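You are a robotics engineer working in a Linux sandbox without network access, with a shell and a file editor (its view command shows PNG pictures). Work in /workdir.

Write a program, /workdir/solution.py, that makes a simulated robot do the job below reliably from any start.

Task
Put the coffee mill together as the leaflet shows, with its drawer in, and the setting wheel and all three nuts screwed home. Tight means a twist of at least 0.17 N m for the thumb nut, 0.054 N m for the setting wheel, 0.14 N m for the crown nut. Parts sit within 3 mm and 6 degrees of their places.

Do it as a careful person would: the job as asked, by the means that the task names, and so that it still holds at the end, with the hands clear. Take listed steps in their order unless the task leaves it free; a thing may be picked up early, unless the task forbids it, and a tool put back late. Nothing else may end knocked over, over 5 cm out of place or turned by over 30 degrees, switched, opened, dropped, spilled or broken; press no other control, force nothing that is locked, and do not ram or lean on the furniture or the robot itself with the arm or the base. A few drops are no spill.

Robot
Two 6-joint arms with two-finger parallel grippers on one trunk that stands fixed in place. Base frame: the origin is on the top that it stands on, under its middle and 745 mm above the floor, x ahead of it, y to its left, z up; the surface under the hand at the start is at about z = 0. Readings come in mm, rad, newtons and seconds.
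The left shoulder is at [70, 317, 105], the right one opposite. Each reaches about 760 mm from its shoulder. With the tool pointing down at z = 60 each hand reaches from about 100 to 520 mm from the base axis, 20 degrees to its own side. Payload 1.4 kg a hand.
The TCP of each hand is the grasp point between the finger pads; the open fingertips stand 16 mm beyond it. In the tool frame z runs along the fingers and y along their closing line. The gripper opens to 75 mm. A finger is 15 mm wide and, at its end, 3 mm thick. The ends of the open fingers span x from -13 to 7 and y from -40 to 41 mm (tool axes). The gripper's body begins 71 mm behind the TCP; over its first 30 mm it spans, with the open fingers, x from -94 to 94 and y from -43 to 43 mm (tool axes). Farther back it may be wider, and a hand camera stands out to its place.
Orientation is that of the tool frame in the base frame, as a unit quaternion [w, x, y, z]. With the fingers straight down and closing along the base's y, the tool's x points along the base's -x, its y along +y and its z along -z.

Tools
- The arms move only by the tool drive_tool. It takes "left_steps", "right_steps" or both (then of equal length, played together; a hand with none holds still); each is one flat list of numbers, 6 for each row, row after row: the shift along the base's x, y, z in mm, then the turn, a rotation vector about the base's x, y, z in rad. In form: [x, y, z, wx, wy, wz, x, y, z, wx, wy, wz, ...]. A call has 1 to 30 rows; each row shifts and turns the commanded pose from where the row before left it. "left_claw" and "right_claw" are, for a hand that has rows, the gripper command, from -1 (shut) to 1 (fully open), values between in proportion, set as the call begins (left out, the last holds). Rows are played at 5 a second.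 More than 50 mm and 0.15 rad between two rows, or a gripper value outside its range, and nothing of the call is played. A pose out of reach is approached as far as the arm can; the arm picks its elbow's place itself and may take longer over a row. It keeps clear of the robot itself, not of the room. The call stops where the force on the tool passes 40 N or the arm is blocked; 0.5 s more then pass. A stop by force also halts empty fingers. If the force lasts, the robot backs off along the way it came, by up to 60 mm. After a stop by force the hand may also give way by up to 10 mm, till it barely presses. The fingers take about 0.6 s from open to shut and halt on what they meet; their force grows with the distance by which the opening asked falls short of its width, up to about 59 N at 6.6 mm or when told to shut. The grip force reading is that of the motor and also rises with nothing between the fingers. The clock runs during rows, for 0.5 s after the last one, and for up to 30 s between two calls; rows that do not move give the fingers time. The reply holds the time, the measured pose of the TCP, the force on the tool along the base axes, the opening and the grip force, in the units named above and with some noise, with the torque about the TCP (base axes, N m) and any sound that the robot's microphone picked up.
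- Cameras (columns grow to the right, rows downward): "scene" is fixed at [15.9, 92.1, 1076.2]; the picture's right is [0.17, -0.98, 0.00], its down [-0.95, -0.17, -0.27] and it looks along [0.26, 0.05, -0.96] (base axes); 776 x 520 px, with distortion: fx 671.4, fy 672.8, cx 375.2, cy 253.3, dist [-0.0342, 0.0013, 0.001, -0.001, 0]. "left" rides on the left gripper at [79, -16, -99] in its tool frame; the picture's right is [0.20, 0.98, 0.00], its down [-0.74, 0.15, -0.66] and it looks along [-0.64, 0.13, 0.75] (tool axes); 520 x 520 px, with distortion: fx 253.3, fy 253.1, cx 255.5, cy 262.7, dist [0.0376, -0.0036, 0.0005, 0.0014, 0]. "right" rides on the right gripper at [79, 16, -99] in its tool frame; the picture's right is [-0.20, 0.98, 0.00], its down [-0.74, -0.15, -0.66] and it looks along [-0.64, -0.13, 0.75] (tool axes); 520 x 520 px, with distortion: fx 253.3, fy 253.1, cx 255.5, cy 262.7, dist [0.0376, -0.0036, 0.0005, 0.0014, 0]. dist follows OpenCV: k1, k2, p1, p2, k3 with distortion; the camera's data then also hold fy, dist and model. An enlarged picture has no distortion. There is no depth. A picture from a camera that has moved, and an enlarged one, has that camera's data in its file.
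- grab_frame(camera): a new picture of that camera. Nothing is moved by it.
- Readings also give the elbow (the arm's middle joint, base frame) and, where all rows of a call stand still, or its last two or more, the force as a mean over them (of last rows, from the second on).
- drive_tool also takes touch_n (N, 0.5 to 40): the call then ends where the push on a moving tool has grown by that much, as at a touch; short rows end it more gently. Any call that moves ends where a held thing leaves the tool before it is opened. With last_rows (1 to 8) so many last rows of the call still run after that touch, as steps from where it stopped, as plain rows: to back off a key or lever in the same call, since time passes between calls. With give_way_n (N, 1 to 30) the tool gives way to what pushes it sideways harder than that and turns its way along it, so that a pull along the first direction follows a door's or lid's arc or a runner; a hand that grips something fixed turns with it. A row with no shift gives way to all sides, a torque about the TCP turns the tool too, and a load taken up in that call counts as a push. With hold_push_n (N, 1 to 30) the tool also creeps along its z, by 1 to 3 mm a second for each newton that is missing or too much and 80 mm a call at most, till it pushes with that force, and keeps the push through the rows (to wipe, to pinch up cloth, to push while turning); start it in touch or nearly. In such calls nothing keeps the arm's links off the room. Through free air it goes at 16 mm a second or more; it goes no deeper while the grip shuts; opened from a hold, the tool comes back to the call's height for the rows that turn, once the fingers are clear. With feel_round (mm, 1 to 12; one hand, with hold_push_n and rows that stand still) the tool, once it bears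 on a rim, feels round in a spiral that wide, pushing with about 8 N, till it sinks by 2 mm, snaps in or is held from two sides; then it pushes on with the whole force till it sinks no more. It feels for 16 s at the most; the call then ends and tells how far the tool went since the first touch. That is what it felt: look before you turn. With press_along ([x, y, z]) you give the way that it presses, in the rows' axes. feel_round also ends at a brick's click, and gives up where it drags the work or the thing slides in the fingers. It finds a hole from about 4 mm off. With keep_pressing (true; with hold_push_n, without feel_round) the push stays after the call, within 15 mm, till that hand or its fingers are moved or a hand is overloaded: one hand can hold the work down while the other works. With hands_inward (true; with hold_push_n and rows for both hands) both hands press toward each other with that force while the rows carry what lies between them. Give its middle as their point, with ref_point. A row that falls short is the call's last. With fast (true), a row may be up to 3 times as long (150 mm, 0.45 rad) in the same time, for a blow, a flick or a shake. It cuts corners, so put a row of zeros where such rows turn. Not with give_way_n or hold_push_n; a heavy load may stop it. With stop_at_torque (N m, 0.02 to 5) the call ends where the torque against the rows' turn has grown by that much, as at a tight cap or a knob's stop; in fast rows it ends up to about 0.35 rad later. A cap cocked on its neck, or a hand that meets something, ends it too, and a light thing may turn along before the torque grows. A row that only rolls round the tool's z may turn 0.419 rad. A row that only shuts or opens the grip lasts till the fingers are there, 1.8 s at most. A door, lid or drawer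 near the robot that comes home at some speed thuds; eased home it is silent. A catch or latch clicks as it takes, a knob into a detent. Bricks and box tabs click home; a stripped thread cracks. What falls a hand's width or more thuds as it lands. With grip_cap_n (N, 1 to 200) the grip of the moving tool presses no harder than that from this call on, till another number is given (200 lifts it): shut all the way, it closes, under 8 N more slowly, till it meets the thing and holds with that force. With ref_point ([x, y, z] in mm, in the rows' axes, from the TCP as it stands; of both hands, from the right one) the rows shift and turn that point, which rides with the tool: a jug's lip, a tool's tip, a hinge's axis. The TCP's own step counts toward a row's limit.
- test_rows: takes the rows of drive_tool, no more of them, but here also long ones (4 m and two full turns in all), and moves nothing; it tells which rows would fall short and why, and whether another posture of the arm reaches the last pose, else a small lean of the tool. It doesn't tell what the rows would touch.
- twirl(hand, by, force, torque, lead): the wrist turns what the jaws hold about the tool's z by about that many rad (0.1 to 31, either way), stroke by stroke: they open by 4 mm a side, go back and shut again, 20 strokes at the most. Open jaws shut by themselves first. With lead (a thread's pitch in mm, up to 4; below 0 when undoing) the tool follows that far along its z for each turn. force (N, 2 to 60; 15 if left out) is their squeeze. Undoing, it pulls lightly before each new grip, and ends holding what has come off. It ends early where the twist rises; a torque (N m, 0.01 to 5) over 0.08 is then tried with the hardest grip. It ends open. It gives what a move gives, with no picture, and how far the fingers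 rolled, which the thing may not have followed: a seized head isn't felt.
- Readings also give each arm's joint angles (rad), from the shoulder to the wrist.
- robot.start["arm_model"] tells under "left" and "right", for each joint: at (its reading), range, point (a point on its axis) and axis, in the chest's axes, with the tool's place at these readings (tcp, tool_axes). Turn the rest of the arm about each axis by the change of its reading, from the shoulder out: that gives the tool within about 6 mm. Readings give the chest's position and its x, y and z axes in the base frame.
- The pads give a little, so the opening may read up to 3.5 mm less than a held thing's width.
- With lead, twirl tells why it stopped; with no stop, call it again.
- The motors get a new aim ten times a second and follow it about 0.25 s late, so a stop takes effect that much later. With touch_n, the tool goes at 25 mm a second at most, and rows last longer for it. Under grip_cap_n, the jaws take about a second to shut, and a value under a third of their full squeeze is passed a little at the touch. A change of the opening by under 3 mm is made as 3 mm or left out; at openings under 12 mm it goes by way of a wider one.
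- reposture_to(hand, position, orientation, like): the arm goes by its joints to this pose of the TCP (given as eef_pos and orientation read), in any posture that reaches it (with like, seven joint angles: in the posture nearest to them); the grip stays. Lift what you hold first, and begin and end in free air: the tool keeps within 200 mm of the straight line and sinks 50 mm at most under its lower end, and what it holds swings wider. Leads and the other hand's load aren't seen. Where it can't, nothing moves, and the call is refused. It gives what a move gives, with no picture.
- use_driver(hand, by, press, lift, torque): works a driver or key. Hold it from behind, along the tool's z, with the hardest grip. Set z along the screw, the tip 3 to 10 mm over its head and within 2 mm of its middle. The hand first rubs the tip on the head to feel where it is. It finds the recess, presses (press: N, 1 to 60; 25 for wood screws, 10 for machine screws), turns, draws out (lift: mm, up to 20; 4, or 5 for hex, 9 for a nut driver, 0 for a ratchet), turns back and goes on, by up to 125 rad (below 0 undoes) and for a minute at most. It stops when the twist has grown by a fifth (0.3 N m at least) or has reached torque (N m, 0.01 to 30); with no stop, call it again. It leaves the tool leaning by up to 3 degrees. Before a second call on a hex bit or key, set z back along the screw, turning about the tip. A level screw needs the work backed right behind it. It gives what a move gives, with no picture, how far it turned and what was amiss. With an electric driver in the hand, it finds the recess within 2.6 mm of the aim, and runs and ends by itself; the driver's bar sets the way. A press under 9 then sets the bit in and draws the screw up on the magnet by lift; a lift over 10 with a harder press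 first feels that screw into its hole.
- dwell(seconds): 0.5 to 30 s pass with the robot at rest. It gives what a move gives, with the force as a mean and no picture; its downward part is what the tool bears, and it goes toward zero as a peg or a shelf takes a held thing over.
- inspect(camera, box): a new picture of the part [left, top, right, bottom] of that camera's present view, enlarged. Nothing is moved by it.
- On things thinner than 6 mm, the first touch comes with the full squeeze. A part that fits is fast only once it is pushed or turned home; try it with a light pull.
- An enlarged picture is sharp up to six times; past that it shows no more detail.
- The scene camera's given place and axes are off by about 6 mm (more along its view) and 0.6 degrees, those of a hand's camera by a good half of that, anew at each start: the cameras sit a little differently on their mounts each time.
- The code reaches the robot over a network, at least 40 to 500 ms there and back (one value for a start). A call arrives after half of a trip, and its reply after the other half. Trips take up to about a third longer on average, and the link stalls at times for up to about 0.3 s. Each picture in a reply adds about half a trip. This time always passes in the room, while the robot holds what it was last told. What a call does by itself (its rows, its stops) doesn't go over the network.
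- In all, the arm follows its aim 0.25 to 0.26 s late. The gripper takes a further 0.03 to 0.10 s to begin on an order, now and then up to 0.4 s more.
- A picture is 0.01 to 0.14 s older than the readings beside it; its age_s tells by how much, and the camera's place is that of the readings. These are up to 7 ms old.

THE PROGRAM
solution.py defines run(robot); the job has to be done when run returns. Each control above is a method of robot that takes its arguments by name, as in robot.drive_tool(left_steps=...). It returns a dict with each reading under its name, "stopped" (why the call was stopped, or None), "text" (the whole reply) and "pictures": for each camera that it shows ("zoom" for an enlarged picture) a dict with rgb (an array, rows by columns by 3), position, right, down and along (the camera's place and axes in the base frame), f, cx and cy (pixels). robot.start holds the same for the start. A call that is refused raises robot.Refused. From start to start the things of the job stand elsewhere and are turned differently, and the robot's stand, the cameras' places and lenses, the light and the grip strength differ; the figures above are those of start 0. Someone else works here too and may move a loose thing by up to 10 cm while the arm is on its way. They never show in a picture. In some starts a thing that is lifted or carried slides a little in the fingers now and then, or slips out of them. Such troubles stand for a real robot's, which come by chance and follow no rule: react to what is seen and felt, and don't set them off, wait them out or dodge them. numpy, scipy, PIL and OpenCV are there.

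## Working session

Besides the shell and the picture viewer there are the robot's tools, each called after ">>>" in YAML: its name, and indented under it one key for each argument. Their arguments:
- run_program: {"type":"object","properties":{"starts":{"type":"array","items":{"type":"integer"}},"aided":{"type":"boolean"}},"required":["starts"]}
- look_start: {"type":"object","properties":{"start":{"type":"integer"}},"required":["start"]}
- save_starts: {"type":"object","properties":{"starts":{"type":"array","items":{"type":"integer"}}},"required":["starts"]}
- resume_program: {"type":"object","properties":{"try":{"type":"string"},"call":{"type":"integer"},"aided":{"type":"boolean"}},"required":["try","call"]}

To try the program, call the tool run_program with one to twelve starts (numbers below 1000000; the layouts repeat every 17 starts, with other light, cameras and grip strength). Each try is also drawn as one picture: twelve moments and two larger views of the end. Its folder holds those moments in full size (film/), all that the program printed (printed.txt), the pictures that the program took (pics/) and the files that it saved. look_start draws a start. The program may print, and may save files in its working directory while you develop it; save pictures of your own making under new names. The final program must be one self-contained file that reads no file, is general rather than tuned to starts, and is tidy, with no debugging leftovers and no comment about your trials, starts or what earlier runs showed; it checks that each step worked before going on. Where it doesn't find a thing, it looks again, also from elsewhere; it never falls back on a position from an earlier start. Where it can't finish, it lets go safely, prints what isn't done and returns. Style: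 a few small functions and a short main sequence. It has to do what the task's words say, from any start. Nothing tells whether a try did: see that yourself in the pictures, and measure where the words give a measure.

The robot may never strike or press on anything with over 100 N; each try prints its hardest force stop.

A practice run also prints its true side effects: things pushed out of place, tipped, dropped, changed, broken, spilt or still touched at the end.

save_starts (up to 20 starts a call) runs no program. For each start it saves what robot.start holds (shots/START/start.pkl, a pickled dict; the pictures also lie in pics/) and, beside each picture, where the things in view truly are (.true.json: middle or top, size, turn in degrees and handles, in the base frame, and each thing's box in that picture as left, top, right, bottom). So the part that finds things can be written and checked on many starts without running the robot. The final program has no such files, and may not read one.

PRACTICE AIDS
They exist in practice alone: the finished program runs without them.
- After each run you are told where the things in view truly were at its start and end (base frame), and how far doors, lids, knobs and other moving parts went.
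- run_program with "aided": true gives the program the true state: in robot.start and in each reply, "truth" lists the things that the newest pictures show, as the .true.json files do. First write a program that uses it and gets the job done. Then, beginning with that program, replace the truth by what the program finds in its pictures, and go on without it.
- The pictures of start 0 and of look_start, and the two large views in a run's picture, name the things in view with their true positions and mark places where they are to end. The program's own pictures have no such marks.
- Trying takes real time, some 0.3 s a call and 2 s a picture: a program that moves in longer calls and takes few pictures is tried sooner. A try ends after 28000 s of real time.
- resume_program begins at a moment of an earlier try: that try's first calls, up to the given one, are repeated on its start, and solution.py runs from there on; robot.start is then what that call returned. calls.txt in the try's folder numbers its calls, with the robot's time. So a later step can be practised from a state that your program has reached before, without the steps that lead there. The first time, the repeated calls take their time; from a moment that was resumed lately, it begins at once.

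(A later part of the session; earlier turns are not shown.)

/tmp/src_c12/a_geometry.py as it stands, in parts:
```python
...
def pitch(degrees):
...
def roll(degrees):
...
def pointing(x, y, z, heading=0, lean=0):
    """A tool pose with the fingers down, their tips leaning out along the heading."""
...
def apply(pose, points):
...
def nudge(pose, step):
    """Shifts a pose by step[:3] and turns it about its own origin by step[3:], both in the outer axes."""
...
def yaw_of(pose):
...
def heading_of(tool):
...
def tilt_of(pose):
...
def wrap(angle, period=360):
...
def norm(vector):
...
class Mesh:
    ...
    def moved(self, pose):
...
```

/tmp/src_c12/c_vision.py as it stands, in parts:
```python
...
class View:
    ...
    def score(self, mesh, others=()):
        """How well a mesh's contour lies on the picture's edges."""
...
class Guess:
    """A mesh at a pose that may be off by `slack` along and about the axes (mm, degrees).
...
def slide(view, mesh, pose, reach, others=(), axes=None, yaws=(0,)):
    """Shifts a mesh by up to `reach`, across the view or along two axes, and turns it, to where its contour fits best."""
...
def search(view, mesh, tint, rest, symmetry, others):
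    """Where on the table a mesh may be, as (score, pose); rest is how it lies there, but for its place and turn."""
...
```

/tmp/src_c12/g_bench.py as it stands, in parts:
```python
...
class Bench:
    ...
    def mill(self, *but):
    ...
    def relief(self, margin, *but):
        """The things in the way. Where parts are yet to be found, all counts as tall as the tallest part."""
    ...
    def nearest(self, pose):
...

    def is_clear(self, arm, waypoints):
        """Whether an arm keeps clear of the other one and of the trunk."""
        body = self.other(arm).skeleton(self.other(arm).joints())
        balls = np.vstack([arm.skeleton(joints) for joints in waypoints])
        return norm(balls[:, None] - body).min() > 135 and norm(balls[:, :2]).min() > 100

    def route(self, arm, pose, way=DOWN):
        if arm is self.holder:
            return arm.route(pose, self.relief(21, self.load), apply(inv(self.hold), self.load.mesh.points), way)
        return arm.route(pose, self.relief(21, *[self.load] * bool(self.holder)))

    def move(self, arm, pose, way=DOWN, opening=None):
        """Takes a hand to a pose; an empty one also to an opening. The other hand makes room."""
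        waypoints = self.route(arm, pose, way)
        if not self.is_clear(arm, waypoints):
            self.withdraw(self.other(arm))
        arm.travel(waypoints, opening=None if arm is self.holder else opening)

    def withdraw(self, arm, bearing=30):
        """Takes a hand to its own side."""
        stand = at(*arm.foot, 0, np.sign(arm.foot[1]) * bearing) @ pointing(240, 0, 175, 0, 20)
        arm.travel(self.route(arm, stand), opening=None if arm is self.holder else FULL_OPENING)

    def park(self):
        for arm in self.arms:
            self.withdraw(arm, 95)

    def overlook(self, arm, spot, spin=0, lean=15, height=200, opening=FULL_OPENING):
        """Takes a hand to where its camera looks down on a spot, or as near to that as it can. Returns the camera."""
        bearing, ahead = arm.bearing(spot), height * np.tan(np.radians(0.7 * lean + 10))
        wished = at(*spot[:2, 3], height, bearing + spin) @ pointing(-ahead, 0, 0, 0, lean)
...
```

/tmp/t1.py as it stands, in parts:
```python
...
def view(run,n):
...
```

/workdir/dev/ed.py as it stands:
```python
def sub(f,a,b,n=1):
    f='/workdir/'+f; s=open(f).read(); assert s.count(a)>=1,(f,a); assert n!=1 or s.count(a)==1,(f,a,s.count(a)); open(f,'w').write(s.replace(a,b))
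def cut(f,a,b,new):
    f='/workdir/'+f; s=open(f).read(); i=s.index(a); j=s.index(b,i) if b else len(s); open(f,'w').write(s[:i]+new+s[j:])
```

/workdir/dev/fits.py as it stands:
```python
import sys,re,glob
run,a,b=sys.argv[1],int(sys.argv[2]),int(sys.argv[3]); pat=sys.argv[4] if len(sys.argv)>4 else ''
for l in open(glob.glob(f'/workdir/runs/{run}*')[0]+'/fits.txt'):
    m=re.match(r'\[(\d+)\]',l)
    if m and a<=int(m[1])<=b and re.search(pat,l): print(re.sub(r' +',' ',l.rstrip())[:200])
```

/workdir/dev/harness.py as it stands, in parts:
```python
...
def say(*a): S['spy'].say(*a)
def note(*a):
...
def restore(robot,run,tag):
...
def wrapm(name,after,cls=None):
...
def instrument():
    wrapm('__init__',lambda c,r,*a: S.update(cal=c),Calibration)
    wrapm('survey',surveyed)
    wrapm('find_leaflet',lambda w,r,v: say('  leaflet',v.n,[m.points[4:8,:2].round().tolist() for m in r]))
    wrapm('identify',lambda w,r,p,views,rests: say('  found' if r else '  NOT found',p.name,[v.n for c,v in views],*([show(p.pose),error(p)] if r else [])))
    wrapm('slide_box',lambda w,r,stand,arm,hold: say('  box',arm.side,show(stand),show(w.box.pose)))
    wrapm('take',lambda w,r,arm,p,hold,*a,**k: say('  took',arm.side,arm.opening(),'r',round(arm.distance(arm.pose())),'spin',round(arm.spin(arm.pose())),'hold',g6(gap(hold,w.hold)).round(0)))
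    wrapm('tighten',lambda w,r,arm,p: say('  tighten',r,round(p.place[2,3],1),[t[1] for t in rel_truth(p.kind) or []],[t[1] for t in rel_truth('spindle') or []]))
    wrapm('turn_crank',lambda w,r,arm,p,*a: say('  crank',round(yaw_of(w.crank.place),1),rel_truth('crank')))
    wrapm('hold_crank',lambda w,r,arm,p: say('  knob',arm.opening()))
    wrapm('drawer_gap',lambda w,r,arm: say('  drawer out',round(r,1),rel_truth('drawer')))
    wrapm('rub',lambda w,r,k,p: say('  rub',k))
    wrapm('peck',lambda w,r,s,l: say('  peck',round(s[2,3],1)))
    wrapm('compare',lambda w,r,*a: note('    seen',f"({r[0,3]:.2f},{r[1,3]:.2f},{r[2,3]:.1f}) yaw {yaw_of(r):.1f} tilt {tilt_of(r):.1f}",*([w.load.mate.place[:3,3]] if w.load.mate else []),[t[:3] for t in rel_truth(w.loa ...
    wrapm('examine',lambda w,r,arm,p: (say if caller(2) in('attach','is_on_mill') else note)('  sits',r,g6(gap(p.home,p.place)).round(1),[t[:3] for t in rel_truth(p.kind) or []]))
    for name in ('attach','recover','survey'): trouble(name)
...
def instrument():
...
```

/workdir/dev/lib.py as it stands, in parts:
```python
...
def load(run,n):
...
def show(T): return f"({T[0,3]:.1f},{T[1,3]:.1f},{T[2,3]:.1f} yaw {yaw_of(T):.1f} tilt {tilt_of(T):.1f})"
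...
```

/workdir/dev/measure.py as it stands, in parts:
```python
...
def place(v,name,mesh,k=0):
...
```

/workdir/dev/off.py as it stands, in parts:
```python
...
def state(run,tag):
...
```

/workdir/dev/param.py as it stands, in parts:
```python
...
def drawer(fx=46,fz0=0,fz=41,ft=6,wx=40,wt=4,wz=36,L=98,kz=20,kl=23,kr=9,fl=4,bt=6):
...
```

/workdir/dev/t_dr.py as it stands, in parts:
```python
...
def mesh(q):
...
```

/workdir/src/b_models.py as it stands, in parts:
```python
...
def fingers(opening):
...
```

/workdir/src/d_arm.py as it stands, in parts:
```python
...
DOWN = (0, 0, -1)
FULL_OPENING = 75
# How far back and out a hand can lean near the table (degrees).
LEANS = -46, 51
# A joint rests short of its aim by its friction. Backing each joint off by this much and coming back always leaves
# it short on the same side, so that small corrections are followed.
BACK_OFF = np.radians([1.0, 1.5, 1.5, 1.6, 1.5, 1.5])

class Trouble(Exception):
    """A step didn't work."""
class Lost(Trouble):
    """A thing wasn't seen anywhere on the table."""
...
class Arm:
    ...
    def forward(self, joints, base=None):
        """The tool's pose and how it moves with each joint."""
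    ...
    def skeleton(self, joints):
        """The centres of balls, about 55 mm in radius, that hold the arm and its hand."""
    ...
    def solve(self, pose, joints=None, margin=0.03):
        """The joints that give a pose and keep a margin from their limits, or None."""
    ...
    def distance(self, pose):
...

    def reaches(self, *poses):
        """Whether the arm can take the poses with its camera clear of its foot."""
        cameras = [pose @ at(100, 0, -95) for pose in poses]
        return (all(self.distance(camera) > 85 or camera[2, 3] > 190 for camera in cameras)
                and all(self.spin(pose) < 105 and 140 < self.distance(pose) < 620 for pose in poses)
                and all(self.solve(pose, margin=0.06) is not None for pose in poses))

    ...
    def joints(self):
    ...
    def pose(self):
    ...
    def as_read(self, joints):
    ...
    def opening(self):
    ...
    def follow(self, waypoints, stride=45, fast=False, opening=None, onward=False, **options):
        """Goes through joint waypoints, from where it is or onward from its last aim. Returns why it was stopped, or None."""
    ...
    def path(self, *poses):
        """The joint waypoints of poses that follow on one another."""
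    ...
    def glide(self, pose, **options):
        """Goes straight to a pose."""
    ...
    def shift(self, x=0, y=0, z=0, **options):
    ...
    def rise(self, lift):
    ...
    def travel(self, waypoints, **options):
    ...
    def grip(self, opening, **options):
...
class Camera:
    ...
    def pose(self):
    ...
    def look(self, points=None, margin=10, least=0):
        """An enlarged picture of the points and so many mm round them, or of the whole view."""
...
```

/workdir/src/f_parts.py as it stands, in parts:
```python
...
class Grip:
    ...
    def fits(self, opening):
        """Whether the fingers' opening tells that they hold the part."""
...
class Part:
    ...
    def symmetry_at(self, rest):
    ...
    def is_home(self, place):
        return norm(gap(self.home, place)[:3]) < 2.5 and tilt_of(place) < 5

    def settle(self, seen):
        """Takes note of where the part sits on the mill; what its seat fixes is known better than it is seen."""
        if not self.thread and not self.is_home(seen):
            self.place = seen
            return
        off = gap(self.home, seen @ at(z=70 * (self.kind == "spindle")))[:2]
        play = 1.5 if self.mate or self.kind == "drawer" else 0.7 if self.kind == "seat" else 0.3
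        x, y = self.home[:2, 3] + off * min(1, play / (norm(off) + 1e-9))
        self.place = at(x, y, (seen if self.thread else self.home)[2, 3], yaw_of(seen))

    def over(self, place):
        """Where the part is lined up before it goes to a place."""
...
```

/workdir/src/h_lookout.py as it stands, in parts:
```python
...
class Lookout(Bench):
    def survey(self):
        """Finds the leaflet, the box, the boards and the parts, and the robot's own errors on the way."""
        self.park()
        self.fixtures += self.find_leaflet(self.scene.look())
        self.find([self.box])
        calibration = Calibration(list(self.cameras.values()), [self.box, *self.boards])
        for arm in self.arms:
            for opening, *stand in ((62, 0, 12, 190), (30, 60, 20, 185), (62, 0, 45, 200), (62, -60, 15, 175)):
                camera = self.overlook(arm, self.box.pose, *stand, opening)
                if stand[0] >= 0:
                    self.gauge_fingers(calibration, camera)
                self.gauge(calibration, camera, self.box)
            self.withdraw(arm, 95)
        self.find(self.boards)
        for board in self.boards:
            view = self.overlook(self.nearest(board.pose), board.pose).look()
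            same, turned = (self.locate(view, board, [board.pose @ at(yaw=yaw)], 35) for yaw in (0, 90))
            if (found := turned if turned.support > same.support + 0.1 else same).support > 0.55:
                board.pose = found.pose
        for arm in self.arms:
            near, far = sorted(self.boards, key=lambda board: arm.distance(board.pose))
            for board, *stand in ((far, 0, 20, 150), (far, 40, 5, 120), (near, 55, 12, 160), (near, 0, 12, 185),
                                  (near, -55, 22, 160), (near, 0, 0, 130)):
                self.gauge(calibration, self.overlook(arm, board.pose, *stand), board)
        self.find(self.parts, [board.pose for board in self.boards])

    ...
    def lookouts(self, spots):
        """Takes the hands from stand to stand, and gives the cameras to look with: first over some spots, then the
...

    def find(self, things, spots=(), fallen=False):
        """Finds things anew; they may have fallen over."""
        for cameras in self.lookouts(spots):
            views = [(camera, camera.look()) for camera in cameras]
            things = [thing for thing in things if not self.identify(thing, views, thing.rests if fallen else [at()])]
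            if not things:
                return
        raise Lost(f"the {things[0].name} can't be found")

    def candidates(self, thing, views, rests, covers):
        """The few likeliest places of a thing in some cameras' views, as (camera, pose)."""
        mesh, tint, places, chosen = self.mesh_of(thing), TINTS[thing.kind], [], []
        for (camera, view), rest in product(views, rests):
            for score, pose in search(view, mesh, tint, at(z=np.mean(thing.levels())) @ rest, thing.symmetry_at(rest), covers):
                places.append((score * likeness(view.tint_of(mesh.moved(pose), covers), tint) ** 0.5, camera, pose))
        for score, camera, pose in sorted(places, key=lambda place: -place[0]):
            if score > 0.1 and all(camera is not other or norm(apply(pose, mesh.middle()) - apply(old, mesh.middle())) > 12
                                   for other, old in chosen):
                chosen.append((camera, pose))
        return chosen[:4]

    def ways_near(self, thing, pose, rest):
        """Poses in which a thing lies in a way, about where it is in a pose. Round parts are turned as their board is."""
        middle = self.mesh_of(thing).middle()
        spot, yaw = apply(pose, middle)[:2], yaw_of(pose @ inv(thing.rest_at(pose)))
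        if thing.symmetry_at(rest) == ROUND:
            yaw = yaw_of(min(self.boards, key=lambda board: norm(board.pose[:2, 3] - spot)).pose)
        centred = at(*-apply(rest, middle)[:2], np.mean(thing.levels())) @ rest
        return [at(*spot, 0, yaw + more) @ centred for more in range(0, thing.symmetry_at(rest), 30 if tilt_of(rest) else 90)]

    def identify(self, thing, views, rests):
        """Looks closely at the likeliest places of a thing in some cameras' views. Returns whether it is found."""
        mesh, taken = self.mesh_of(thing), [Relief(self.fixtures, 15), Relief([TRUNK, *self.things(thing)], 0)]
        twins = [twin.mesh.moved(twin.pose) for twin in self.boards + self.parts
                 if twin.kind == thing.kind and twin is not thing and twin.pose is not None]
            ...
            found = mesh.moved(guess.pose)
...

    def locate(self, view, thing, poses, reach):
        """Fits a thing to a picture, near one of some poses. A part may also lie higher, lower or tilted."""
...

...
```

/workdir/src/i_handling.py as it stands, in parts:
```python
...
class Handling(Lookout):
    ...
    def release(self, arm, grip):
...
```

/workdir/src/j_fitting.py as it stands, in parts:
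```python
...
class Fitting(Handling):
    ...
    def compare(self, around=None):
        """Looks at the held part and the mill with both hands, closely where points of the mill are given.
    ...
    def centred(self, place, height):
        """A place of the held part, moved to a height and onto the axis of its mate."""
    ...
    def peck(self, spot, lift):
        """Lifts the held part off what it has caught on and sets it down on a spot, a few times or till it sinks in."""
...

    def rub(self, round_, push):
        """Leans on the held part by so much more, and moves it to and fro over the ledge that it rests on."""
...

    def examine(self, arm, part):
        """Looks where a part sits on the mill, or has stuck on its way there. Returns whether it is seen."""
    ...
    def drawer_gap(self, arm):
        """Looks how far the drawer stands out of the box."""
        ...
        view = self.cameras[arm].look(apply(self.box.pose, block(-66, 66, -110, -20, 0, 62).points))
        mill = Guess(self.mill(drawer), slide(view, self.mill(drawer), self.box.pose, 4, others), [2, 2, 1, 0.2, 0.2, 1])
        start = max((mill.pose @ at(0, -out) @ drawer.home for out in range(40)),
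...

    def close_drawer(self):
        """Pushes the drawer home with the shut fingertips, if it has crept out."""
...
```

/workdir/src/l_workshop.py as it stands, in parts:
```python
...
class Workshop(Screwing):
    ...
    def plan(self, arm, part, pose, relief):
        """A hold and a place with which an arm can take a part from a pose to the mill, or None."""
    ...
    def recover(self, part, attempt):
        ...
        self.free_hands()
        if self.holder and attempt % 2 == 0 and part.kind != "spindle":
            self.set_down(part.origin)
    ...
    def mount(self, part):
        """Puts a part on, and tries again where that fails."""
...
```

```bash
cd /workdir && python3 dev/log.py 054 | grep -E "^#|==|rub|peck" | awk '/^#/{print; next} /==/{name=$0; if($0 ~ /rub|peck/) print $0; next}{ s=$0; sub(/^[^|]*/,"",s); print name" :: "s}' | cut -c1-220; python3 dev/fits.py 054_start156 400 480 seen | head -50
```

```text
##### 054_start155
[158] == burr seat :: |rub 0 |rub 1 |rub 0
[371] == first pillar :: |rub 0
[420] == second pillar :: |rub 0 |rub 1
[469] == bridge :: |rub 1 |rub 2 |peck 127.0
##### 054_start156
[138] == burr seat :: |rub 1 |rub 0
[270] == hopper :: |rub 1
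[305] == first pillar :: |rub 0 |rub 1
[399] == bridge :: |rub 1 |rub 2 |peck 122.3 |rub 0 |rub 1 |rub 2 |peck 118.1 |rub 4 |rub 5 |rub 6 |peck 117.9 |rub 8 |rub 9 |rub 10 |peck 118.0 |rub 12
[510] == bridge |peck 147.2 |peck 142.5 |rub 0 |rub 1 |rub 2 |peck 118.7 |rub 4 |rub 5 |rub 6 |peck 118.5 |rub 8 |rub 9 |rub 10
[623] == bridge :: |peck 134.9
[673] == bridge |rub 0
##### 054_start157
[141] == burr seat :: |rub 0
##### 054_start158
[201] == burr seat :: |rub 1
##### 054_start159
[155] == burr seat :: |rub 0
[309] == hopper :: |rub 1
[390] == second pillar :: |rub 0 |rub 1
[450] == bridge :: |peck 142.0 |peck 140.7
##### 054_start160
[209] == burr seat :: |rub 0
[343] == hopper :: |rub 1
[380] == first pillar :: |stopped in row 1 (left hand): the force on the tool passed its limit at 40 N (the readings ar |peck 139.7 |peck 139.6 |peck 140.1 |rub 1 |rub 0 |rub 1 |rub 1
##### 054_start161
[217] == burr seat :: |rub 0
[333] == hopper :: |rub 1
[482] == bridge :: |peck 142.2 |rub 1 |rub 2 |peck 124.1 |rub 4
[659] == second thumb nut :: |peck 136.4
##### 054_start162
[150] == burr seat :: |rub 0
[480] == second pillar :: |rub 1 |rub 2 |peck 116.8
[566] == bridge :: |peck 140.7 |rub 0 |rub 1 |rub 2
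[1078] == thrust washer :: |rub 0
##### 054_start163
[221] == burr seat :: |rub 0 |rub 0
[315] == burr ring :: |peck 65.4 |peck 65.9
[386] == hopper :: |peck 81.8 |rub 0
[471] == second pillar :: |rub 0 |rub 1
[527] == bridge :: |peck 133.0 |peck 139.2 |rub 0
##### 054_start164
[196] == burr seat :: |rub 1
##### 054_start165
[153] == burr seat :: |rub 0 |rub 0
[226] == burr ring :: |peck 66.6 |peck 66.3
[269] == spindle :: |peck 74.6
[341] == hopper :: |rub 0
[498] == bridge :: |peck 140.7 |peck 140.5 |rub 0
##### 054_start166
[350] == burr seat :: |rub 1 |rub 1
[621] == bridge :: |peck 140.6 |rub 0
[669] == first thumb nut :: |peck 135.2 |peck 136.2 |peck 135.6
[416] seen (-1.48,1.36,178.3) yaw 179.9 tilt 2.4 [-1.13 -0.41 69. ] [([1.6, 1.4, 178.0], 0.0, 2)]
[419] seen (-0.99,-0.06,167.5) yaw -179.6 tilt 0.2 [-1.21 -0.1 69. ] [([1.3, -0.6, 167.0], 0.0, 0)]
[422] seen (-0.94,-0.09,156.3) yaw -179.6 tilt 0.4 [-1.45 0.15 69. ] [([1.3, -0.6, 156.0], 0.0, 0)]
[425] seen (-1.01,0.07,146.0) yaw -179.9 tilt 0.4 [-1.48 0.06 69. ] [([1.4, 0.4, 146.0], 0.0, 0)]
[428] seen (-1.28,-0.07,136.9) yaw 179.9 tilt 0.5 [-1.26 -0.04 69. ] [([1.3, -0.6, 137.0], 0.0, 0)]
[431] seen (-1.86,0.76,132.8) yaw -179.8 tilt 0.1 [-1.28 0.04 69. ] [([0.4, 0.5, 133.0], 0.0, 1)]
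[434] seen (-0.99,0.25,126.0) yaw -179.6 tilt 0.3 [-1.16 -0.05 69. ] [([1.4, 0.4, 126.0], 0.0, 1)]
[437] seen (-0.93,0.33,126.1) yaw -179.7 tilt 1.4 [-1.1 -0.03 69. ] [([1.4, 0.4, 126.0], 0.0, 2)]
[441] seen (-0.92,0.42,126.1) yaw 179.8 tilt 1.9 [-1.23 0.04 69. ] [([1.4, 0.4, 126.0], 0.0, 2)]
[445] seen (-0.92,0.52,126.2) yaw -179.8 tilt 2.2 [-1.22 0.09 69. ] [([1.4, 0.4, 126.0], 0.0, 2)]
[448] seen (-0.86,0.29,122.0) yaw 179.6 tilt 1.1 [-1.09 0.09 69. ] [([1.4, 0.4, 122.0], -1.0, 1)]
[452] seen (-0.88,0.83,122.0) yaw -179.7 tilt 1.2 [-1.05 0.11 69. ] [([0.4, 0.5, 122.0], 0.0, 1)]
[456] seen (-0.88,1.04,122.0) yaw -179.6 tilt 0.8 [-1.06 0.23 69. ] [([0.4, 0.5, 122.0], 0.0, 1)]
[460] seen (-0.82,0.74,122.0) yaw -179.9 tilt 0.4 [-0.99 0.12 69. ] [([0.4, 0.5, 122.0], 0.0, 1)]
[465] seen (-0.90,0.08,122.0) yaw 179.9 tilt 0.3 [-1.12 0.18 69. ] [([0.4, 0.5, 122.0], 0.0, 0)]
[469] seen (-0.79,0.07,122.0) yaw 179.9 tilt 0.5 [-1.14 0.11 69. ] [([1.4, 0.4, 122.0], 0.0, 1)]
[473] seen (-0.84,0.28,122.0) yaw 179.8 tilt 1.0 [-1.01 0.06 69. ] [([1.4, 0.4, 122.0], -1.0, 1)]
[477] seen (-0.86,0.92,122.0) yaw -179.8 tilt 1.1 [-1. 0.14 69. ] [([1.4, 0.4, 122.0], 0.0, 1)]
```

```bash
cd /workdir && ls runs/054_start156 | head -40; head -c 1500 runs/054_start156/calls.txt; echo; sed -n '440,446p' runs/054_start156/calls.txt | cut -c1-400; ls runs/054_start156/pics | head -8; ls runs/054_start156/pics | wc -l; cat dev/spy.py dev/lib.py dev/off.py; df -h /workdir | tail -1
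```

```text
calls.txt
film
film.png
fits.txt
log.jsonl
my
out.txt
pics
printed.txt
solution.py
state_bridge.pkl
state_burr_ring.pkl
state_burr_seat.pkl
state_cal.pkl
state_drawer.pkl
state_first_pillar.pkl
state_first_thumb_nut.pkl
state_hopper.pkl
state_second_pillar.pkl
state_second_thumb_nut.pkl
state_spindle.pkl
state_thrust_washer.pkl
1 5.3 s drive_tool
2 11.8 s drive_tool
3 12.1 s inspect
4 14.1 s drive_tool
5 15.9 s drive_tool
6 16.2 s inspect
7 25.0 s inspect
8 34.4 s drive_tool
9 35.6 s drive_tool
10 35.9 s inspect
11 36.6 s inspect
12 42.2 s drive_tool
13 42.5 s inspect
14 43.3 s inspect
15 47.8 s drive_tool
16 48.2 s inspect
17 49.0 s inspect
18 53.7 s drive_tool
19 53.9 s inspect
20 61.5 s drive_tool
21 68.4 s drive_tool
22 71.5 s drive_tool
23 71.8 s inspect
24 72.5 s inspect
25 78.2 s drive_tool
26 78.4 s inspect
27 79.2 s inspect
28 84.2 s drive_tool
29 84.5 s inspect
30 85.2 s inspect
31 90.0 s drive_tool
32 90.3 s inspect
33 97.8 s drive_tool
34 101.1 s drive_tool
35 102.9 s drive_tool
36 104.7 s drive_tool
37 105.0 s inspect
38 107.7 s inspect
39 108.6 s inspect
40 111.5 s inspect
41 112.4 s inspect
42 113.3 s inspect
43 114.2 s inspect
44 121.6 s drive_tool
45 123.2 s drive_tool
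46 123.5 s inspect
47 128.9 s drive_tool
48 129.2 s inspect
49 134.2 s drive_tool
50 140.0 s drive_tool
51 140.3 s inspect
52 143.9 s drive_tool
53 144.2 s inspect
54 150.1 s drive_tool
55 150.4 s inspect
56 154.8 s drive_tool
57 155.1 s inspect
58 159.8 s drive_tool
59 160.1 s inspect
60 164.9 s drive_tool
61 165.1 s inspect
62 172.2 s drive_tool
63 172.5 s inspect
64 176.0 s drive_tool
65 176.3 s inspect
66 180.5 s drive_tool
67 180.8 s inspect
68 185.2 s drive_tool
69 185.4 s inspect
70 189.9 s drive_tool
71 190.2 s inspect
72 194.7 s drive_tool
73 195.0 s inspect
74 197.8 s drive_tool
75 200.4 s drive_tool
76 200.
440 759.2 s inspect
441 759.7 s inspect
442 762.9 s drive_tool
443 765.3 s drive_tool
444 765.6 s inspect
445 766.0 s inspect
446 769.5 s drive_tool
000_left.json
000_left.png
000_right.json
000_right.png
000_scene.json
000_scene.png
005_zoom.json
005_zoom.png
1062
import json,time,os,pickle,cv2,numpy as np
class Spy:
    def __init__(s,robot):
        s._r=robot; s.start=robot.start; s.n=0; s.f=open('log.jsonl','w'); s.last=robot.start; s.truth=robot.start.get('truth'); s.Refused=robot.Refused; s.log=open('out.txt','w')
        s.known={}; s.current=None
        os.makedirs('my',exist_ok=True)
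    def say(s,*a):
        print(f"[{s.n} t={s.last['time']:.0f}]",*a,file=s.log); s.log.flush()
    def watch(s):
        for name in {t['name'] for t in s.truth}:
            now=[t for t in s.truth if t['name']==name]; old=s.known.setdefault(name,[])
            for t in now:
                c=np.array(t['centre']); d=[np.linalg.norm(c-o) for o in old]
                if len(old)<(2 if name in('thumb nut','brass pillar') else 1) and (not d or min(d)>8): old.append(c); continue
                k=int(np.argmin(d))
                if d[k]>8 and name!=s.current and (c[2]<55 and name!='grounds drawer' or name=='mill box'): s.say('   MOVED',name,old[k],c,t.get('yaw'),t.get('tilt'))
                old[k]=c
    def __getattr__(s,name):
        def call(**k):
            if s.n>2600: s.say('CALL CAP'); raise SystemExit
            t=time.time(); r=getattr(s._r,name)(**k); s.n+=1
            if 'left_eef_pos' in r: s.last=r
            if r.get('truth'): s.truth=r['truth']; s.watch()
            s.f.write(json.dumps(dict(n=s.n,name=name,args=k,wall=time.time()-t,r={a:b for a,b in r.items() if a not in('pictures',)}),default=lambda o:np.asarray(o).tolist())+'\n'); s.f.flush()
            extra=[l for l in r.get('text','').split('\n') if not l.startswith(('time:','left_','right_','chest','left joints allow','right joints allow')) and 'of its own' not in l and name not in ('grab_frame','inspect')]
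            if extra or r.get('stopped'): s.say('   >>',name,r.get('stopped'),'|'.join(extra))
            for c,p in r.get('pictures',{}).items():
                cv2.imwrite(f'my/{s.n:04d}.jpg',p['rgb'][...,::-1],[1,95])
                pickle.dump(dict({a:b for a,b in p.items() if a!='rgb'},camera=k.get('camera'),truth=r.get('truth'),read={a:b for a,b in s.last.items() if a not in('pictures','text','truth')}),open(f'my/{s.n:04d}.pkl','wb'))
            return r
        return call
import glob as _g
for _f in sorted(_g.glob('/workdir/src/*.py')): exec(compile(open(_f).read(),_f,'exec'))
import pickle,json,glob,sys,os
np.set_printoptions(precision=2,suppress=True,linewidth=200)
def load(run,n):
    d=glob.glob(f'/workdir/runs/{run}*')[0]
    p=pickle.load(open(f'{d}/my/{n:04d}.pkl','rb')); p['rgb']=cv2.imread(f'{d}/my/{n:04d}.jpg')[...,::-1].copy()
    v=View(p,Camera.pose_of(p)); v.p=p; v.name=f'{run[:3]}/{n}'; return v
def draw(v,meshes,others=(),im=None,col=(0,255,255),spacing=5):
    im=v.rgb[...,::-1].copy() if im is None else im
    for m in meshes:
        P,_=v.contour(m,[o for o in list(meshes)+list(others) if o is not m],spacing)
        for u in v.pixels(P): cv2.circle(im,tuple(int(x) for x in np.rint(u*16)),10,col,-1,cv2.LINE_AA,4)
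    return im
def mont(name,g,cols=3):
    H=max(i.shape[0] for i in g); W=max(i.shape[1] for i in g)
    g=[np.pad(i,((0,H-i.shape[0]),(0,W-i.shape[1]),(0,0))) for i in g]
    while len(g)%cols: g.append(np.zeros_like(g[0]))
    cv2.imwrite(f'/workdir/v/{name}.png',np.vstack([np.hstack(g[i:i+cols]) for i in range(0,len(g),cols)]))
def show(T): return f"({T[0,3]:.1f},{T[1,3]:.1f},{T[2,3]:.1f} yaw {yaw_of(T):.1f} tilt {tilt_of(T):.1f})"
def g6(e): return np.r_[e[:3],np.degrees(e[3:])].round(2)
import os; os.environ['OPENBLAS_NUM_THREADS']='1'
import sys,re; sys.path.insert(0,'/workdir/dev')
from lib import *
import lib
def state(run,tag):
    w,n=pickle.load(open(glob.glob(f'/workdir/runs/{run}*')[0]+f'/state_{tag}.pkl','rb'))
    for p,q in zip(w.parts+[w.box]+w.boards,parts_in_order()+[Part('box','box')]+[Part('board','board')]*2): p.__dict__.update({k:v for k,v in q.__dict__.items() if k not in('pose','place','mate','origin')})
    return w,n
def view(run,n):
    v=load(run,n); v.pose=pickle.load(open(glob.glob(f'/workdir/runs/{run}*')[0]+f'/my/{n:04d}.pose','rb')); return v
if __name__=='__main__':
  for s in range(136,148):
    run=f'051_start{s}'; w,n=state(run,'cal')
    L=[re.search(r'board \[([\d, ]+)\] \(([-\d.]+),([-\d.]+),[-\d.]+ yaw ([-\d.]+)',l) for l in open(f'runs/{run}/out.txt') if 'found' in l and 'board' in l and 'NOT' not in l]
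    for p in w.parts: p.pose=None
    o=''
    for k in (0,1):
        T=at(float(L[k][2]),float(L[k][3]),0,float(L[k][4])); v=view(run,int(L[k+2][1])); w.link.readings.update(v.p['read']); b=w.boards[k]; fin=b.pose
        for first in (T,T@at(yaw=90)):
            g=w.locate(v,b,[first,first@at(yaw=90)],35); o+=f' | {g.support:.2f} {gap(fin,g.pose)[:2].round()} {wrap(yaw_of(g.pose)-yaw_of(fin),180):.0f}'
    print(s,o,flush=True)
/dev/vda        252G   19G   64G  23% /
```

```bash
cd /workdir && cp -r src /tmp/src_c13 && cat > /tmp/e1.py <<'EOF'
import sys; sys.path.insert(0,'/workdir/dev')
from ed import *
# 3: arms in each other's way
cut('src/g_bench.py','    def is_clear(self','    def route(self','''    def clearance(self, arm, waypoints):
        """How far the middle of an arm keeps from that of the other one, and from the trunk."""
        body = self.other(arm).skeleton(self.other(arm).joints())
        balls = np.vstack([arm.skeleton(joints) for joints in waypoints])
        return min(norm(balls[:, None] - body).min(), norm(balls[:, :2]).min() + 35)

    def is_clear(self, arm, waypoints):
        return self.clearance(arm, waypoints) > 135

''')
cut('src/g_bench.py','    def move(self','    def park(self','''    def move(self, arm, pose, way=DOWN, opening=None):
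        """Takes a hand to a pose; an empty one also to an opening. The other hand makes room."""
        waypoints = self.route(arm, pose, way)
        for bearing in (30, 95):
            if not self.is_clear(arm, waypoints):
                self.withdraw(self.other(arm), bearing)
                waypoints = self.route(arm, pose, way)
        arm.travel(waypoints, opening=None if arm is self.holder else opening)

    def withdraw(self, arm, bearing=30):
        """Takes a hand to its own side, after the other one if that is in its way."""
        def way_of(each):
            return self.route(each, at(*each.foot, 0, np.sign(each.foot[1]) * bearing) @ pointing(240, 0, 175, 0, 20))

        other, room = self.other(arm), self.clearance(arm, way_of(arm))
        for each in (other, arm) if room < 115 and self.clearance(other, way_of(other)) > room + 5 else (arm,):
            each.travel(way_of(each), opening=None if each is self.holder else FULL_OPENING)

''')
# 4: drawer
sub('src/f_parts.py','''        return norm(gap(self.home, place)[:3]) < 2.5 and tilt_of(place) < 5
''','''        """Whether the part sits at its place; the drawer may lack a last push."""
        return norm(gap(self.home, place)[:3]) < (10 if self.kind == "drawer" else 2.5) and tilt_of(place) < 5
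''')
sub('src/f_parts.py','''        play = 1.5 if self.mate or self.kind == "drawer" else 0.7 if self.kind == "seat" else 0.3
''','''        play = 1.5 if self.mate else {"drawer": 10, "seat": 0.7}.get(self.kind, 0.3)
''')
cut('src/j_fitting.py','        mill = Guess(self.mill(drawer), slide','    def close_drawer','''        mill, found = self.mill(drawer), []
        stand = slide(view, mill, self.box.pose, 4, others)
        scores = [view.score(drawer.mesh.moved(stand @ at(0, -out) @ drawer.home), [mill.moved(stand), *others])
                  for out in range(40)]
        for out in {0, 4, np.argmax(scores)}:
            start, box = stand @ at(0, -out) @ drawer.home, Guess(mill, stand, [2, 2, 1, 0.2, 0.2, 1])
            guess = fit([view], [Guess(drawer.mesh, start, [1, 2, 0.5, 0.3, 0.3, 1], start[:3, :3]), box], others, (8, 4, 3))
            found.append((guess.support, drawer.home[1, 3] - (inv(box.pose) @ guess.pose)[1, 3]))
        return max(found)[1]

''')
# 5: the box keeps its way round
sub('src/h_lookout.py','''        """Poses in which a thing lies in a way, about where it is in a pose. Round parts are turned as their board is."""
''','''        """Poses in which a thing lies in a way, about where it is in a pose.

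        Round parts are turned as their board is, and the box faces roughly as it did.
        """
''')
sub('src/h_lookout.py','''        return [at(*spot, 0, yaw + more) @ centred for more in range(0, thing.symmetry_at(rest), 30 if tilt_of(rest) else 90)]
''','''        yaws = yaw + np.arange(0, thing.symmetry_at(rest), 30 if tilt_of(rest) else 90)
        if thing is self.box and thing.pose is not None:
            yaws = yaws[abs(wrap(yaws - yaw_of(thing.pose))) < 80]
        return [at(*spot, 0, yaw) @ centred for yaw in yaws]
''')
# 6
sub('src/l_workshop.py',''' and attempt % 2 == 0 and part.kind != "spindle":''',''' and attempt % 2 == 0:''')
# 7: second look at a part that is sought anew
cut('src/h_lookout.py','    def find(self','    def candidates(','''    def find(self, things, spots=(), fallen=False):
        """Finds things anew; they may have fallen over."""
        is_found = self.identify_twice if fallen else self.identify
        for cameras in self.lookouts(spots):
            views = [(camera, camera.look()) for camera in cameras]
            things = [thing for thing in things if not is_found(thing, views)]
            if not things:
                return
        raise Lost(f"the {things[0].name} can't be found")

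''')
sub('src/h_lookout.py','''    def identify(self, thing, views, rests):
        """Looks closely at the likeliest places of a thing in some cameras' views. Returns whether it is found."""
''','''    def identify(self, thing, views, rests=(at(),)):
        """Looks closely at the likeliest places of a thing in some cameras' views. Returns whether it is found."""
''')
sub('src/h_lookout.py','''    def locate(self, view''','''    def identify_twice(self, part, views):
        """Whether a part is found within reach, lying in any way, and is seen there from another side too."""
        before = part.pose
        if self.identify(part, views, part.rests) and 130 < (arm := self.nearest(part.pose)).distance(part.pose) < 590:
            camera = self.overlook(arm, part.pose, 30 * np.sign(wrap(arm.bearing(part.pose) - heading_of(arm.pose()))), 10, 160)
            if self.identify(part, [(camera, camera.look(apply(part.pose, part.mesh.points), 50))], part.rests):
                return True
        part.pose = before
        return False

    def locate(self, view''')
# 1, 2: lowering
cut('src/j_fitting.py','    def rub(self','    def examine(','''    def rub(self, round_, push, miss):
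        """Leans on the held part by so much more, and moves it to and fro over a ledge: along its miss, then across."""
        arm, held, kind = self.holder, self.holder.pose() @ inv(self.hold), self.load.kind
        twist = np.radians(min(4 + 4 * round_, 20) if kind in ("hopper", "crank") else 1 + round_ / 5)
        along = yaw_of(self.box.pose) + np.degrees(np.arctan2(miss[1], miss[0])) + (0, 0, 30, 0, -30)[round_ % 5]
        for heading, lower in ((along, at(z=-push)), (along + 90, at())):
            step = np.r_[min(8 + 2 * round_, 14 if kind == "hopper" else 22) * at(yaw=heading)[:3, 0], 0, 0, twist]
            start = arm.pose() @ inv(self.hold)
            if start[2, 3] > held[2, 3] - 1.2:
                arm.follow(arm.path(*[lower @ nudge(start, way * step) @ self.hold for way in (1, -1, 0)]), stride=5)

    def swing_out(self, seen):
        """Swings the held pillar's foot outward on its stud, so that it passes the hopper's rim."""
        pivot = self.box.pose @ at(*seen[:3, 3] + [0, 0, 150])
        self.holder.glide(pivot @ pitch(-1.5 * np.sign(seen[0, 3])) @ inv(pivot) @ self.holder.pose())

    def lower(self, place, seen, around):
        """Lowers the held part toward its place. Returns where it has got to, and whether it is stuck on a shaft."""
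        part, end, stalls = self.load, place[2, 3] + self.load.grip.drop, 0
        aimed = lowest = seen[2, 3]
        while (height := seen[2, 3]) > max(end + 1.5, place[2, 3] + 2.3 * (stalls > 3)):
            if stalls > 9 and height < part.shaft_top() - 5:
                break
            if stalls > 12:
                raise Trouble(f"the {part.name} doesn't go down")
            ledge = max((entry for entry in part.entries if entry < height + 1.2), default=-99)
            miss = gap(seen, self.centred(place, height)) * [1, 1, 0, 1, 1, part.symmetry > ROUND]
            if height - aimed < 3 + (stalls > 2) * 4 or not stalls and height > ledge + 1.2:
                bottom = max(end - 2, height - 20, ledge - 5 if height < ledge + 7 else ledge + 3) - stalls
                if part.kind == "pillar" and bottom < 108 <= aimed:
                    self.swing_out(seen)
                self.holder.glide(self.box.pose @ at(z=bottom - aimed) @ nudge(seen, 0.5 * miss) @ self.hold, stride=10)
                aimed = bottom
            elif height < (124 if part.kind == "bridge" else part.entries[0] - 2.5) and stalls % 4 != 3:
                self.rub(stalls, push := 2 * (height - aimed < 9), miss)
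                aimed -= push
            else:
                aside = 0.12 * max(stalls - 2, 0) * at(yaw=137 * stalls)[:3, 0]
                wiggle = wrap(yaw_of(place) - yaw_of(seen) + (0, 0, 11, -11)[stalls % 4]) * (part.kind == "ring")
                self.peck(self.box.pose @ at(*aside) @ nudge(seen, miss) @ at(yaw=wiggle), height - aimed + 7)
            seen = self.compare(around)
            stalls, lowest = stalls + 1 if seen[2, 3] > lowest - 1 else 0, min(lowest, seen[2, 3])
        if height - aimed > 7:
            self.holder.shift(z=height - aimed - 5)
        return seen, stalls > 9

    def put_down(self, place, seen, around):
        """Lowers the held part to its place and lets go; a threaded one stays in the fingers.

        One that is stuck is nudged to and fro with the open fingers, so that it falls by its weight.
        """
        arm, part = self.holder, self.load
        seen, is_stuck = self.lower(place, seen, around)
        part.pose = self.holder = None
        if part.thread:
            return part.settle(seen)
        self.release(arm, part.grip)
        if is_stuck:
            arm.follow(arm.path(*[arm.pose() @ at(y=y) for y in (14, -14, 0)]), stride=3)
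        part.place = at(*place[:3, 3], yaw_of(seen))
        arm.rise(45)

''')
EOF
python3 /tmp/e1.py; grep -n "shaft_top" src/*.py
```

```text
src/j_fitting.py:152:            if stalls > 9 and height < part.shaft_top() - 5:
```

```bash
cd /workdir && cat > /tmp/e2.py <<'EOF'
import sys; sys.path.insert(0,'/workdir/dev')
from ed import *
sub('src/j_fitting.py','''            if stalls > 9 and height < part.shaft_top() - 5:
                break
''','''            is_captive = height < (135 if part.kind == "bridge" else part.entries[0] - 2.5)
            if is_captive and stalls > 9:
                break
''')
sub('src/j_fitting.py','''            elif height < (124 if part.kind == "bridge" else part.entries[0] - 2.5) and stalls % 4 != 3:
''','''            elif is_captive and stalls % 4 != 3 and (part.kind != "bridge" or height < 124):
''')
sub('src/j_fitting.py','''        """Lowers the held part toward its place. Returns where it has got to, and whether it is stuck on a shaft."""
''','''        """Lowers the held part toward its place. Where it catches it is pecked, or rubbed if a shaft keeps it from straying.

        Returns where it has got to, and whether it is stuck high on a shaft.
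        """
''')
sub('src/j_fitting.py','return seen, stalls > 9\n','return seen, stalls > 9 and height > 100\n')
sub('dev/harness.py',"lambda w,r,k,p: say('  rub',k)","lambda w,r,k,*a: say('  rub',k)")
sub('dev/harness.py',"lambda w,r,p,views,rests: say(","lambda w,r,p,views,*a: say(")
sub('dev/harness.py',"    wrapm('peck',","    wrapm('withdraw',lambda w,r,arm,*a: note('  withdraw',arm.side,*a))\n    wrapm('peck',")
EOF
python3 /tmp/e2.py; awk 'length>130{print FILENAME": "FNR": "length}' src/*.py
cat > /tmp/t5.py <<'EOF'
import sys; sys.path.insert(0,'/workdir/dev')
from off import *
import time
# drawer gaps
class Cam:
    def __init__(s,v): s.v=v
    def look(s,*a,**k): return s.v
for run in sorted(glob.glob('/workdir/runs/054*')):
    run=run.split('/')[-1]
    L=[l for l in open(f'/workdir/runs/{run}/out.txt') if 'drawer out' in l]
    for l in L:
        n=int(l[1:].split()[0])
        tags=[(pickle.load(open(f,'rb'))[1],f.split('state_')[1][:-4]) for f in glob.glob(f'/workdir/runs/{run}/state_*.pkl')]
        tag=max(t for t in tags if t[0]<=n)[1]
        w,_=state(run,tag); v=view(run,n); w.link.readings.update(v.p['read'])
        fl=[x for x in open(f'/workdir/runs/{run}/fits.txt') if x.startswith(f'[{n-1}]') and 'fit locate' in x]
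        m=re.search(r'\(([-\d.]+),([-\d.]+),([-\d.]+) yaw ([-\d.]+)',fl[-1]); w.box.pose=at(float(m[1]),float(m[2]),0,float(m[4]))
        arm=[a for a in w.arms if a.side==v.p['camera']][0]; w.cameras[arm]=Cam(v); w.sight=lambda *a:None
        print(run,n,round(w.drawer_gap(arm),1),'| was',l.split('drawer out')[1].strip()[:50],flush=True)
EOF
python3 /tmp/t5.py
```

```text
054_start155 180 1.8 | was 2.1 [([-0.4, -62.0, 10.8], 0.0, 0, [10.0, 51.0])]
054_start155 191 0.2 | was 0.6 [([-1.2, -60.8, 10.8], 0.0, 0, [10.0, 51.0])]
054_start155 1209 0.3 | was 0.6 [([0.0, -61.0, 10.8], 0.0, 0, [10.0, 51.0])]
054_start156 159 1.9 | was 1.2 [([0.8, -61.1, 10.8], 0.0, 0, [10.0, 51.0])]
054_start157 162 2.8 | was 2.7 [([0.2, -63.1, 10.8], 0.0, 0, [10.0, 51.0])]
054_start157 175 0.9 | was 0.7 [([0.5, -61.2, 10.8], 0.0, 0, [10.0, 51.0])]
054_start157 1068 1.2 | was 0.8 [([-0.2, -61.0, 10.8], 0.0, 0, [10.0, 51.0])]
054_start158 181 1.4 | was 1.6 [([1.0, -61.8, 10.8], 0.0, 0, [10.0, 51.0])]
054_start158 204 1.2 | was 1.6 [([1.0, -61.8, 10.8], 0.0, 0, [10.0, 51.0])]
054_start159 175 1.3 | was 1.0 [([0.5, -60.8, 10.8], 0.0, 0, [10.0, 51.0])]
054_start159 1165 1.1 | was 0.9 [([1.5, -60.8, 10.8], 0.0, 0, [10.0, 51.0])]
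054_start160 229 3.5 | was 4.0 [([-0.4, -64.0, 10.8], 0.0, 0, [10.0, 51.0])]
054_start160 240 -0.1 | was 0.5 [([-1.0, -60.9, 10.8], 0.0, 0, [10.0, 51.0])]
054_start161 186 2.4 | was 2.4 [([0.3, -62.8, 10.8], 0.0, 0, [10.0, 51.0])]
054_start161 197 0.8 | was 0.8 [([0.2, -60.8, 10.8], 0.0, 0, [10.0, 51.0])]
054_start161 220 0.8 | was 0.9 [([0.2, -60.8, 10.8], 0.0, 0, [10.0, 51.0])]
054_start161 1198 0.9 | was 0.8 [([0.2, -60.8, 10.8], 0.0, 0, [10.0, 51.0])]
054_start162 170 2.8 | was 2.0 [([1.0, -61.8, 10.8], 0.0, 0, [10.0, 51.0])]
054_start162 181 1.4 | was 0.8 [([0.0, -60.8, 10.8], 0.0, 0, [10.0, 51.0])]
054_start162 1485 -0.9 | was 9.2 [([0.2, -60.8, 10.8], 0.0, 0, [10.0, 51.0])]
054_start162 1497 4.4 | was 4.4 [([0.2, -60.8, 10.8], 0.0, 0, [10.0, 51.0])]
054_start162 1507 4.5 | was 4.4 [([0.2, -60.8, 10.8], 0.0, 0, [10.0, 51.0])]
054_start162 1518 4.4 | was 4.4 [([0.2, -60.8, 10.8], 0.0, 0, [10.0, 51.0])]
054_start163 240 3.6 | was 2.6 [([-0.7, -62.8, 10.8], -1.0, 0, [10.0, 51.0])]
054_start163 251 1.6 | was 0.5 [([-1.0, -60.8, 10.8], 0.0, 0, [10.0, 51.0])]
054_start164 234 4.0 | was 4.2 [([-0.6, -64.9, 10.8], -1.0, 0, [10.0, 51.0])]
054_start164 249 0.6 | was 0.6 [([-0.7, -60.8, 10.8], 0.0, 0, [10.0, 51.0])]
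054_start165 172 1.6 | was 0.8 [([1.0, -61.8, 10.8], 0.0, 0, [10.0, 51.0])]
054_start165 1234 1.1 | was 0.7 [([0.3, -61.8, 10.8], 0.0, 0, [10.0, 51.0])]
054_start166 300 4.4 | was 4.6 [([-1.0, -65.8, 10.8], -1.0, 0, [10.0, 51.0])]
054_start166 311 -0.3 | was 6.8 [([-1.2, -60.8, 10.8], 0.0, 0, [10.0, 51.0])]
054_start166 322 0.0 | was 6.9 [([-1.2, -60.8, 10.8], 0.0, 0, [10.0, 51.0])]
054_start166 334 -0.0 | was 6.8 [([-0.2, -60.8, 10.8], 0.0, 0, [10.0, 51.0])]
054_start166 353 -0.0 | was 6.9 [([-0.2, -60.8, 10.8], 0.0, 0, [10.0, 51.0])]
054_start166 364 0.0 | was 6.8 [([-0.2, -60.8, 10.8], 0.0, 0, [10.0, 51.0])]
054_start166 377 -0.1 | was 1.1 [([-0.2, -60.8, 10.8], 0.0, 0, [10.0, 51.0])]
```

```bash
cd /workdir && cat > /tmp/t6.py <<'EOF'
import sys; sys.path.insert(0,'/workdir/dev')
from off import *
w,n=state('054_start163','bridge')
print(n,[ (a.side,show(a.pose())) for a in w.arms], show(w.box.pose))
part=w.parts[8]; print([show(p.pose) for p in w.parts[8:10]])
L,R=w.arms
def put(arm,joints):
    P=arm.as_read(joints); r=w.link.readings
    r[f'{arm.side}_eef_pos']=P[:3,3].tolist(); r[f'{arm.side}_orientation']=np.roll(Rotation.from_matrix(P[:3,:3]).as_quat(),1).tolist()
    j=np.zeros(7); j[JOINTS]=joints-arm.offsets; r[f'{arm.side}_joint angles']=j.tolist()
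def travel(arm,way,**k):
    print('  travel',arm.side,'clearance',round(w.clearance(arm,way)),show(arm.forward(way[-1])[0])); put(arm,way[-1])
Arm.travel=travel
for part in w.parts[8:10]:
    rel=w.relief(6,part); plan=w.plan(L,part,part.pose,rel)
    print(part.name,plan is not None)
    if plan:
        w.move(L,L.over(part.pose@plan[0],45)); print('down',w.clearance(L,[L.solve(part.pose@plan[0])]))
EOF
python3 /tmp/t6.py
```

```text
582 [('left', '(239.8,93.0,169.7 yaw -80.8 tilt 164.5)'), ('right', '(151.1,-45.7,189.6 yaw 40.0 tilt 134.6)')] (239.8,88.5,-3.9 yaw -90.0 tilt 0.5)
['(155.9,-230.8,7.4 yaw 92.4 tilt 0.0)', '(152.6,-175.9,8.8 yaw 92.4 tilt 0.0)']
first thumb nut True
  travel right clearance 149 (267.8,-420.1,175.0 yaw -30.0 tilt 160.0)
  travel right clearance 294 (39.1,-539.2,175.0 yaw -95.0 tilt 160.0)
  travel left clearance 112 (155.8,-227.6,72.2 yaw -87.6 tilt 155.0)
down 120.58362067485767
second thumb nut True
  travel right clearance 117 (267.8,-420.1,175.0 yaw -30.0 tilt 160.0)
  travel right clearance 118 (39.1,-539.2,175.0 yaw -95.0 tilt 160.0)
  travel left clearance 119 (152.5,-173.6,73.6 yaw -87.6 tilt 160.0)
down 140.0103823500025
```

```bash
cd /workdir && cat > /tmp/e3.py <<'EOF'
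import sys; sys.path.insert(0,'/workdir/dev')
from ed import *
cut('src/g_bench.py','    def clearance(self','    def route(self','''    def clearance(self, arm, waypoints, other_joints=None):
        """How far the middle of an arm keeps from that of the other one, and from the trunk."""
        body = self.other(arm).skeleton(self.other(arm).joints() if other_joints is None else other_joints)
        balls = np.vstack([arm.skeleton(joints) for joints in waypoints])
        return min(norm(balls[:, None] - body).min(), norm(balls[:, :2]).min() + 35)

    def is_clear(self, arm, waypoints, other_joints=None):
        return self.clearance(arm, waypoints, other_joints) > 135

''')
cut('src/g_bench.py','    def move(self','    def park(self','''    def move(self, arm, pose, way=DOWN, opening=None):
        """Takes a hand to a pose; an empty one also to an opening. The other hand makes room."""
        waypoints, other = self.route(arm, pose, way), self.other(arm)
        if not self.is_clear(arm, waypoints):
            self.withdraw(other, ASIDE if self.is_clear(arm, waypoints, other.solve(other.stand(ASIDE))) else PARKED)
            waypoints = self.route(arm, pose, way)
        arm.travel(waypoints, opening=None if arm is self.holder else opening)

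    def withdraw(self, arm, bearing=ASIDE):
        """Takes a hand to its own side, after the other one if that is in its way."""
        def room(each):
            return self.clearance(each, self.route(each, each.stand(bearing)))

        other = self.other(arm)
        for each in (other, arm) if (own := room(arm)) < 115 and room(other) > own + 5 else (arm,):
            each.travel(self.route(each, each.stand(bearing)), opening=None if each is self.holder else FULL_OPENING)

''')
sub('src/g_bench.py','self.withdraw(arm, 95)','self.withdraw(arm, PARKED)')
sub('src/h_lookout.py','self.withdraw(arm, 95)','self.withdraw(arm, PARKED)')
sub('src/d_arm.py','''LEANS = -46, 51
''','''LEANS = -46, 51
# How far an arm swings to its own side to make room, and to be out of the way altogether (degrees).
ASIDE, PARKED = 30, 95
''')
sub('src/d_arm.py','''    def reaches(self''','''    def stand(self, swing):
        """The tool's pose with the arm swung to its own side."""
        return at(*self.foot, 0, np.sign(self.foot[1]) * swing) @ pointing(240, 0, 175, 0, 20)

    def reaches(self''')
EOF
python3 /tmp/e3.py; awk 'length>130{print FILENAME": "FNR": "length}' src/*.py; python3 /tmp/t6.py
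cat > solution.py <<'EOF'
import os; os.environ['OPENBLAS_NUM_THREADS']='1'
import sys; sys.path.insert(0,'/workdir/dev')
from harness import *
cv2.setNumThreads(1)
def run(robot):
    instrument()
    w=restore(robot,'054_start156','second_pillar')
    try:
        for p in w.parts[7:8]: w.mount(p)
    except SystemExit: pass
    except Exception: say(traceback.format_exc())
EOF
```

```text
582 [('left', '(239.8,93.0,169.7 yaw -80.8 tilt 164.5)'), ('right', '(151.1,-45.7,189.6 yaw 40.0 tilt 134.6)')] (239.8,88.5,-3.9 yaw -90.0 tilt 0.5)
['(155.9,-230.8,7.4 yaw 92.4 tilt 0.0)', '(152.6,-175.9,8.8 yaw 92.4 tilt 0.0)']
first thumb nut True
  travel right clearance 149 (39.1,-539.2,175.0 yaw -95.0 tilt 160.0)
  travel left clearance 112 (155.8,-227.6,72.2 yaw -87.6 tilt 155.0)
down 120.58362067485767
second thumb nut True
  travel right clearance 119 (39.1,-539.2,175.0 yaw -95.0 tilt 160.0)
  travel left clearance 119 (152.5,-173.6,73.6 yaw -87.6 tilt 160.0)
down 140.0103823500025
```

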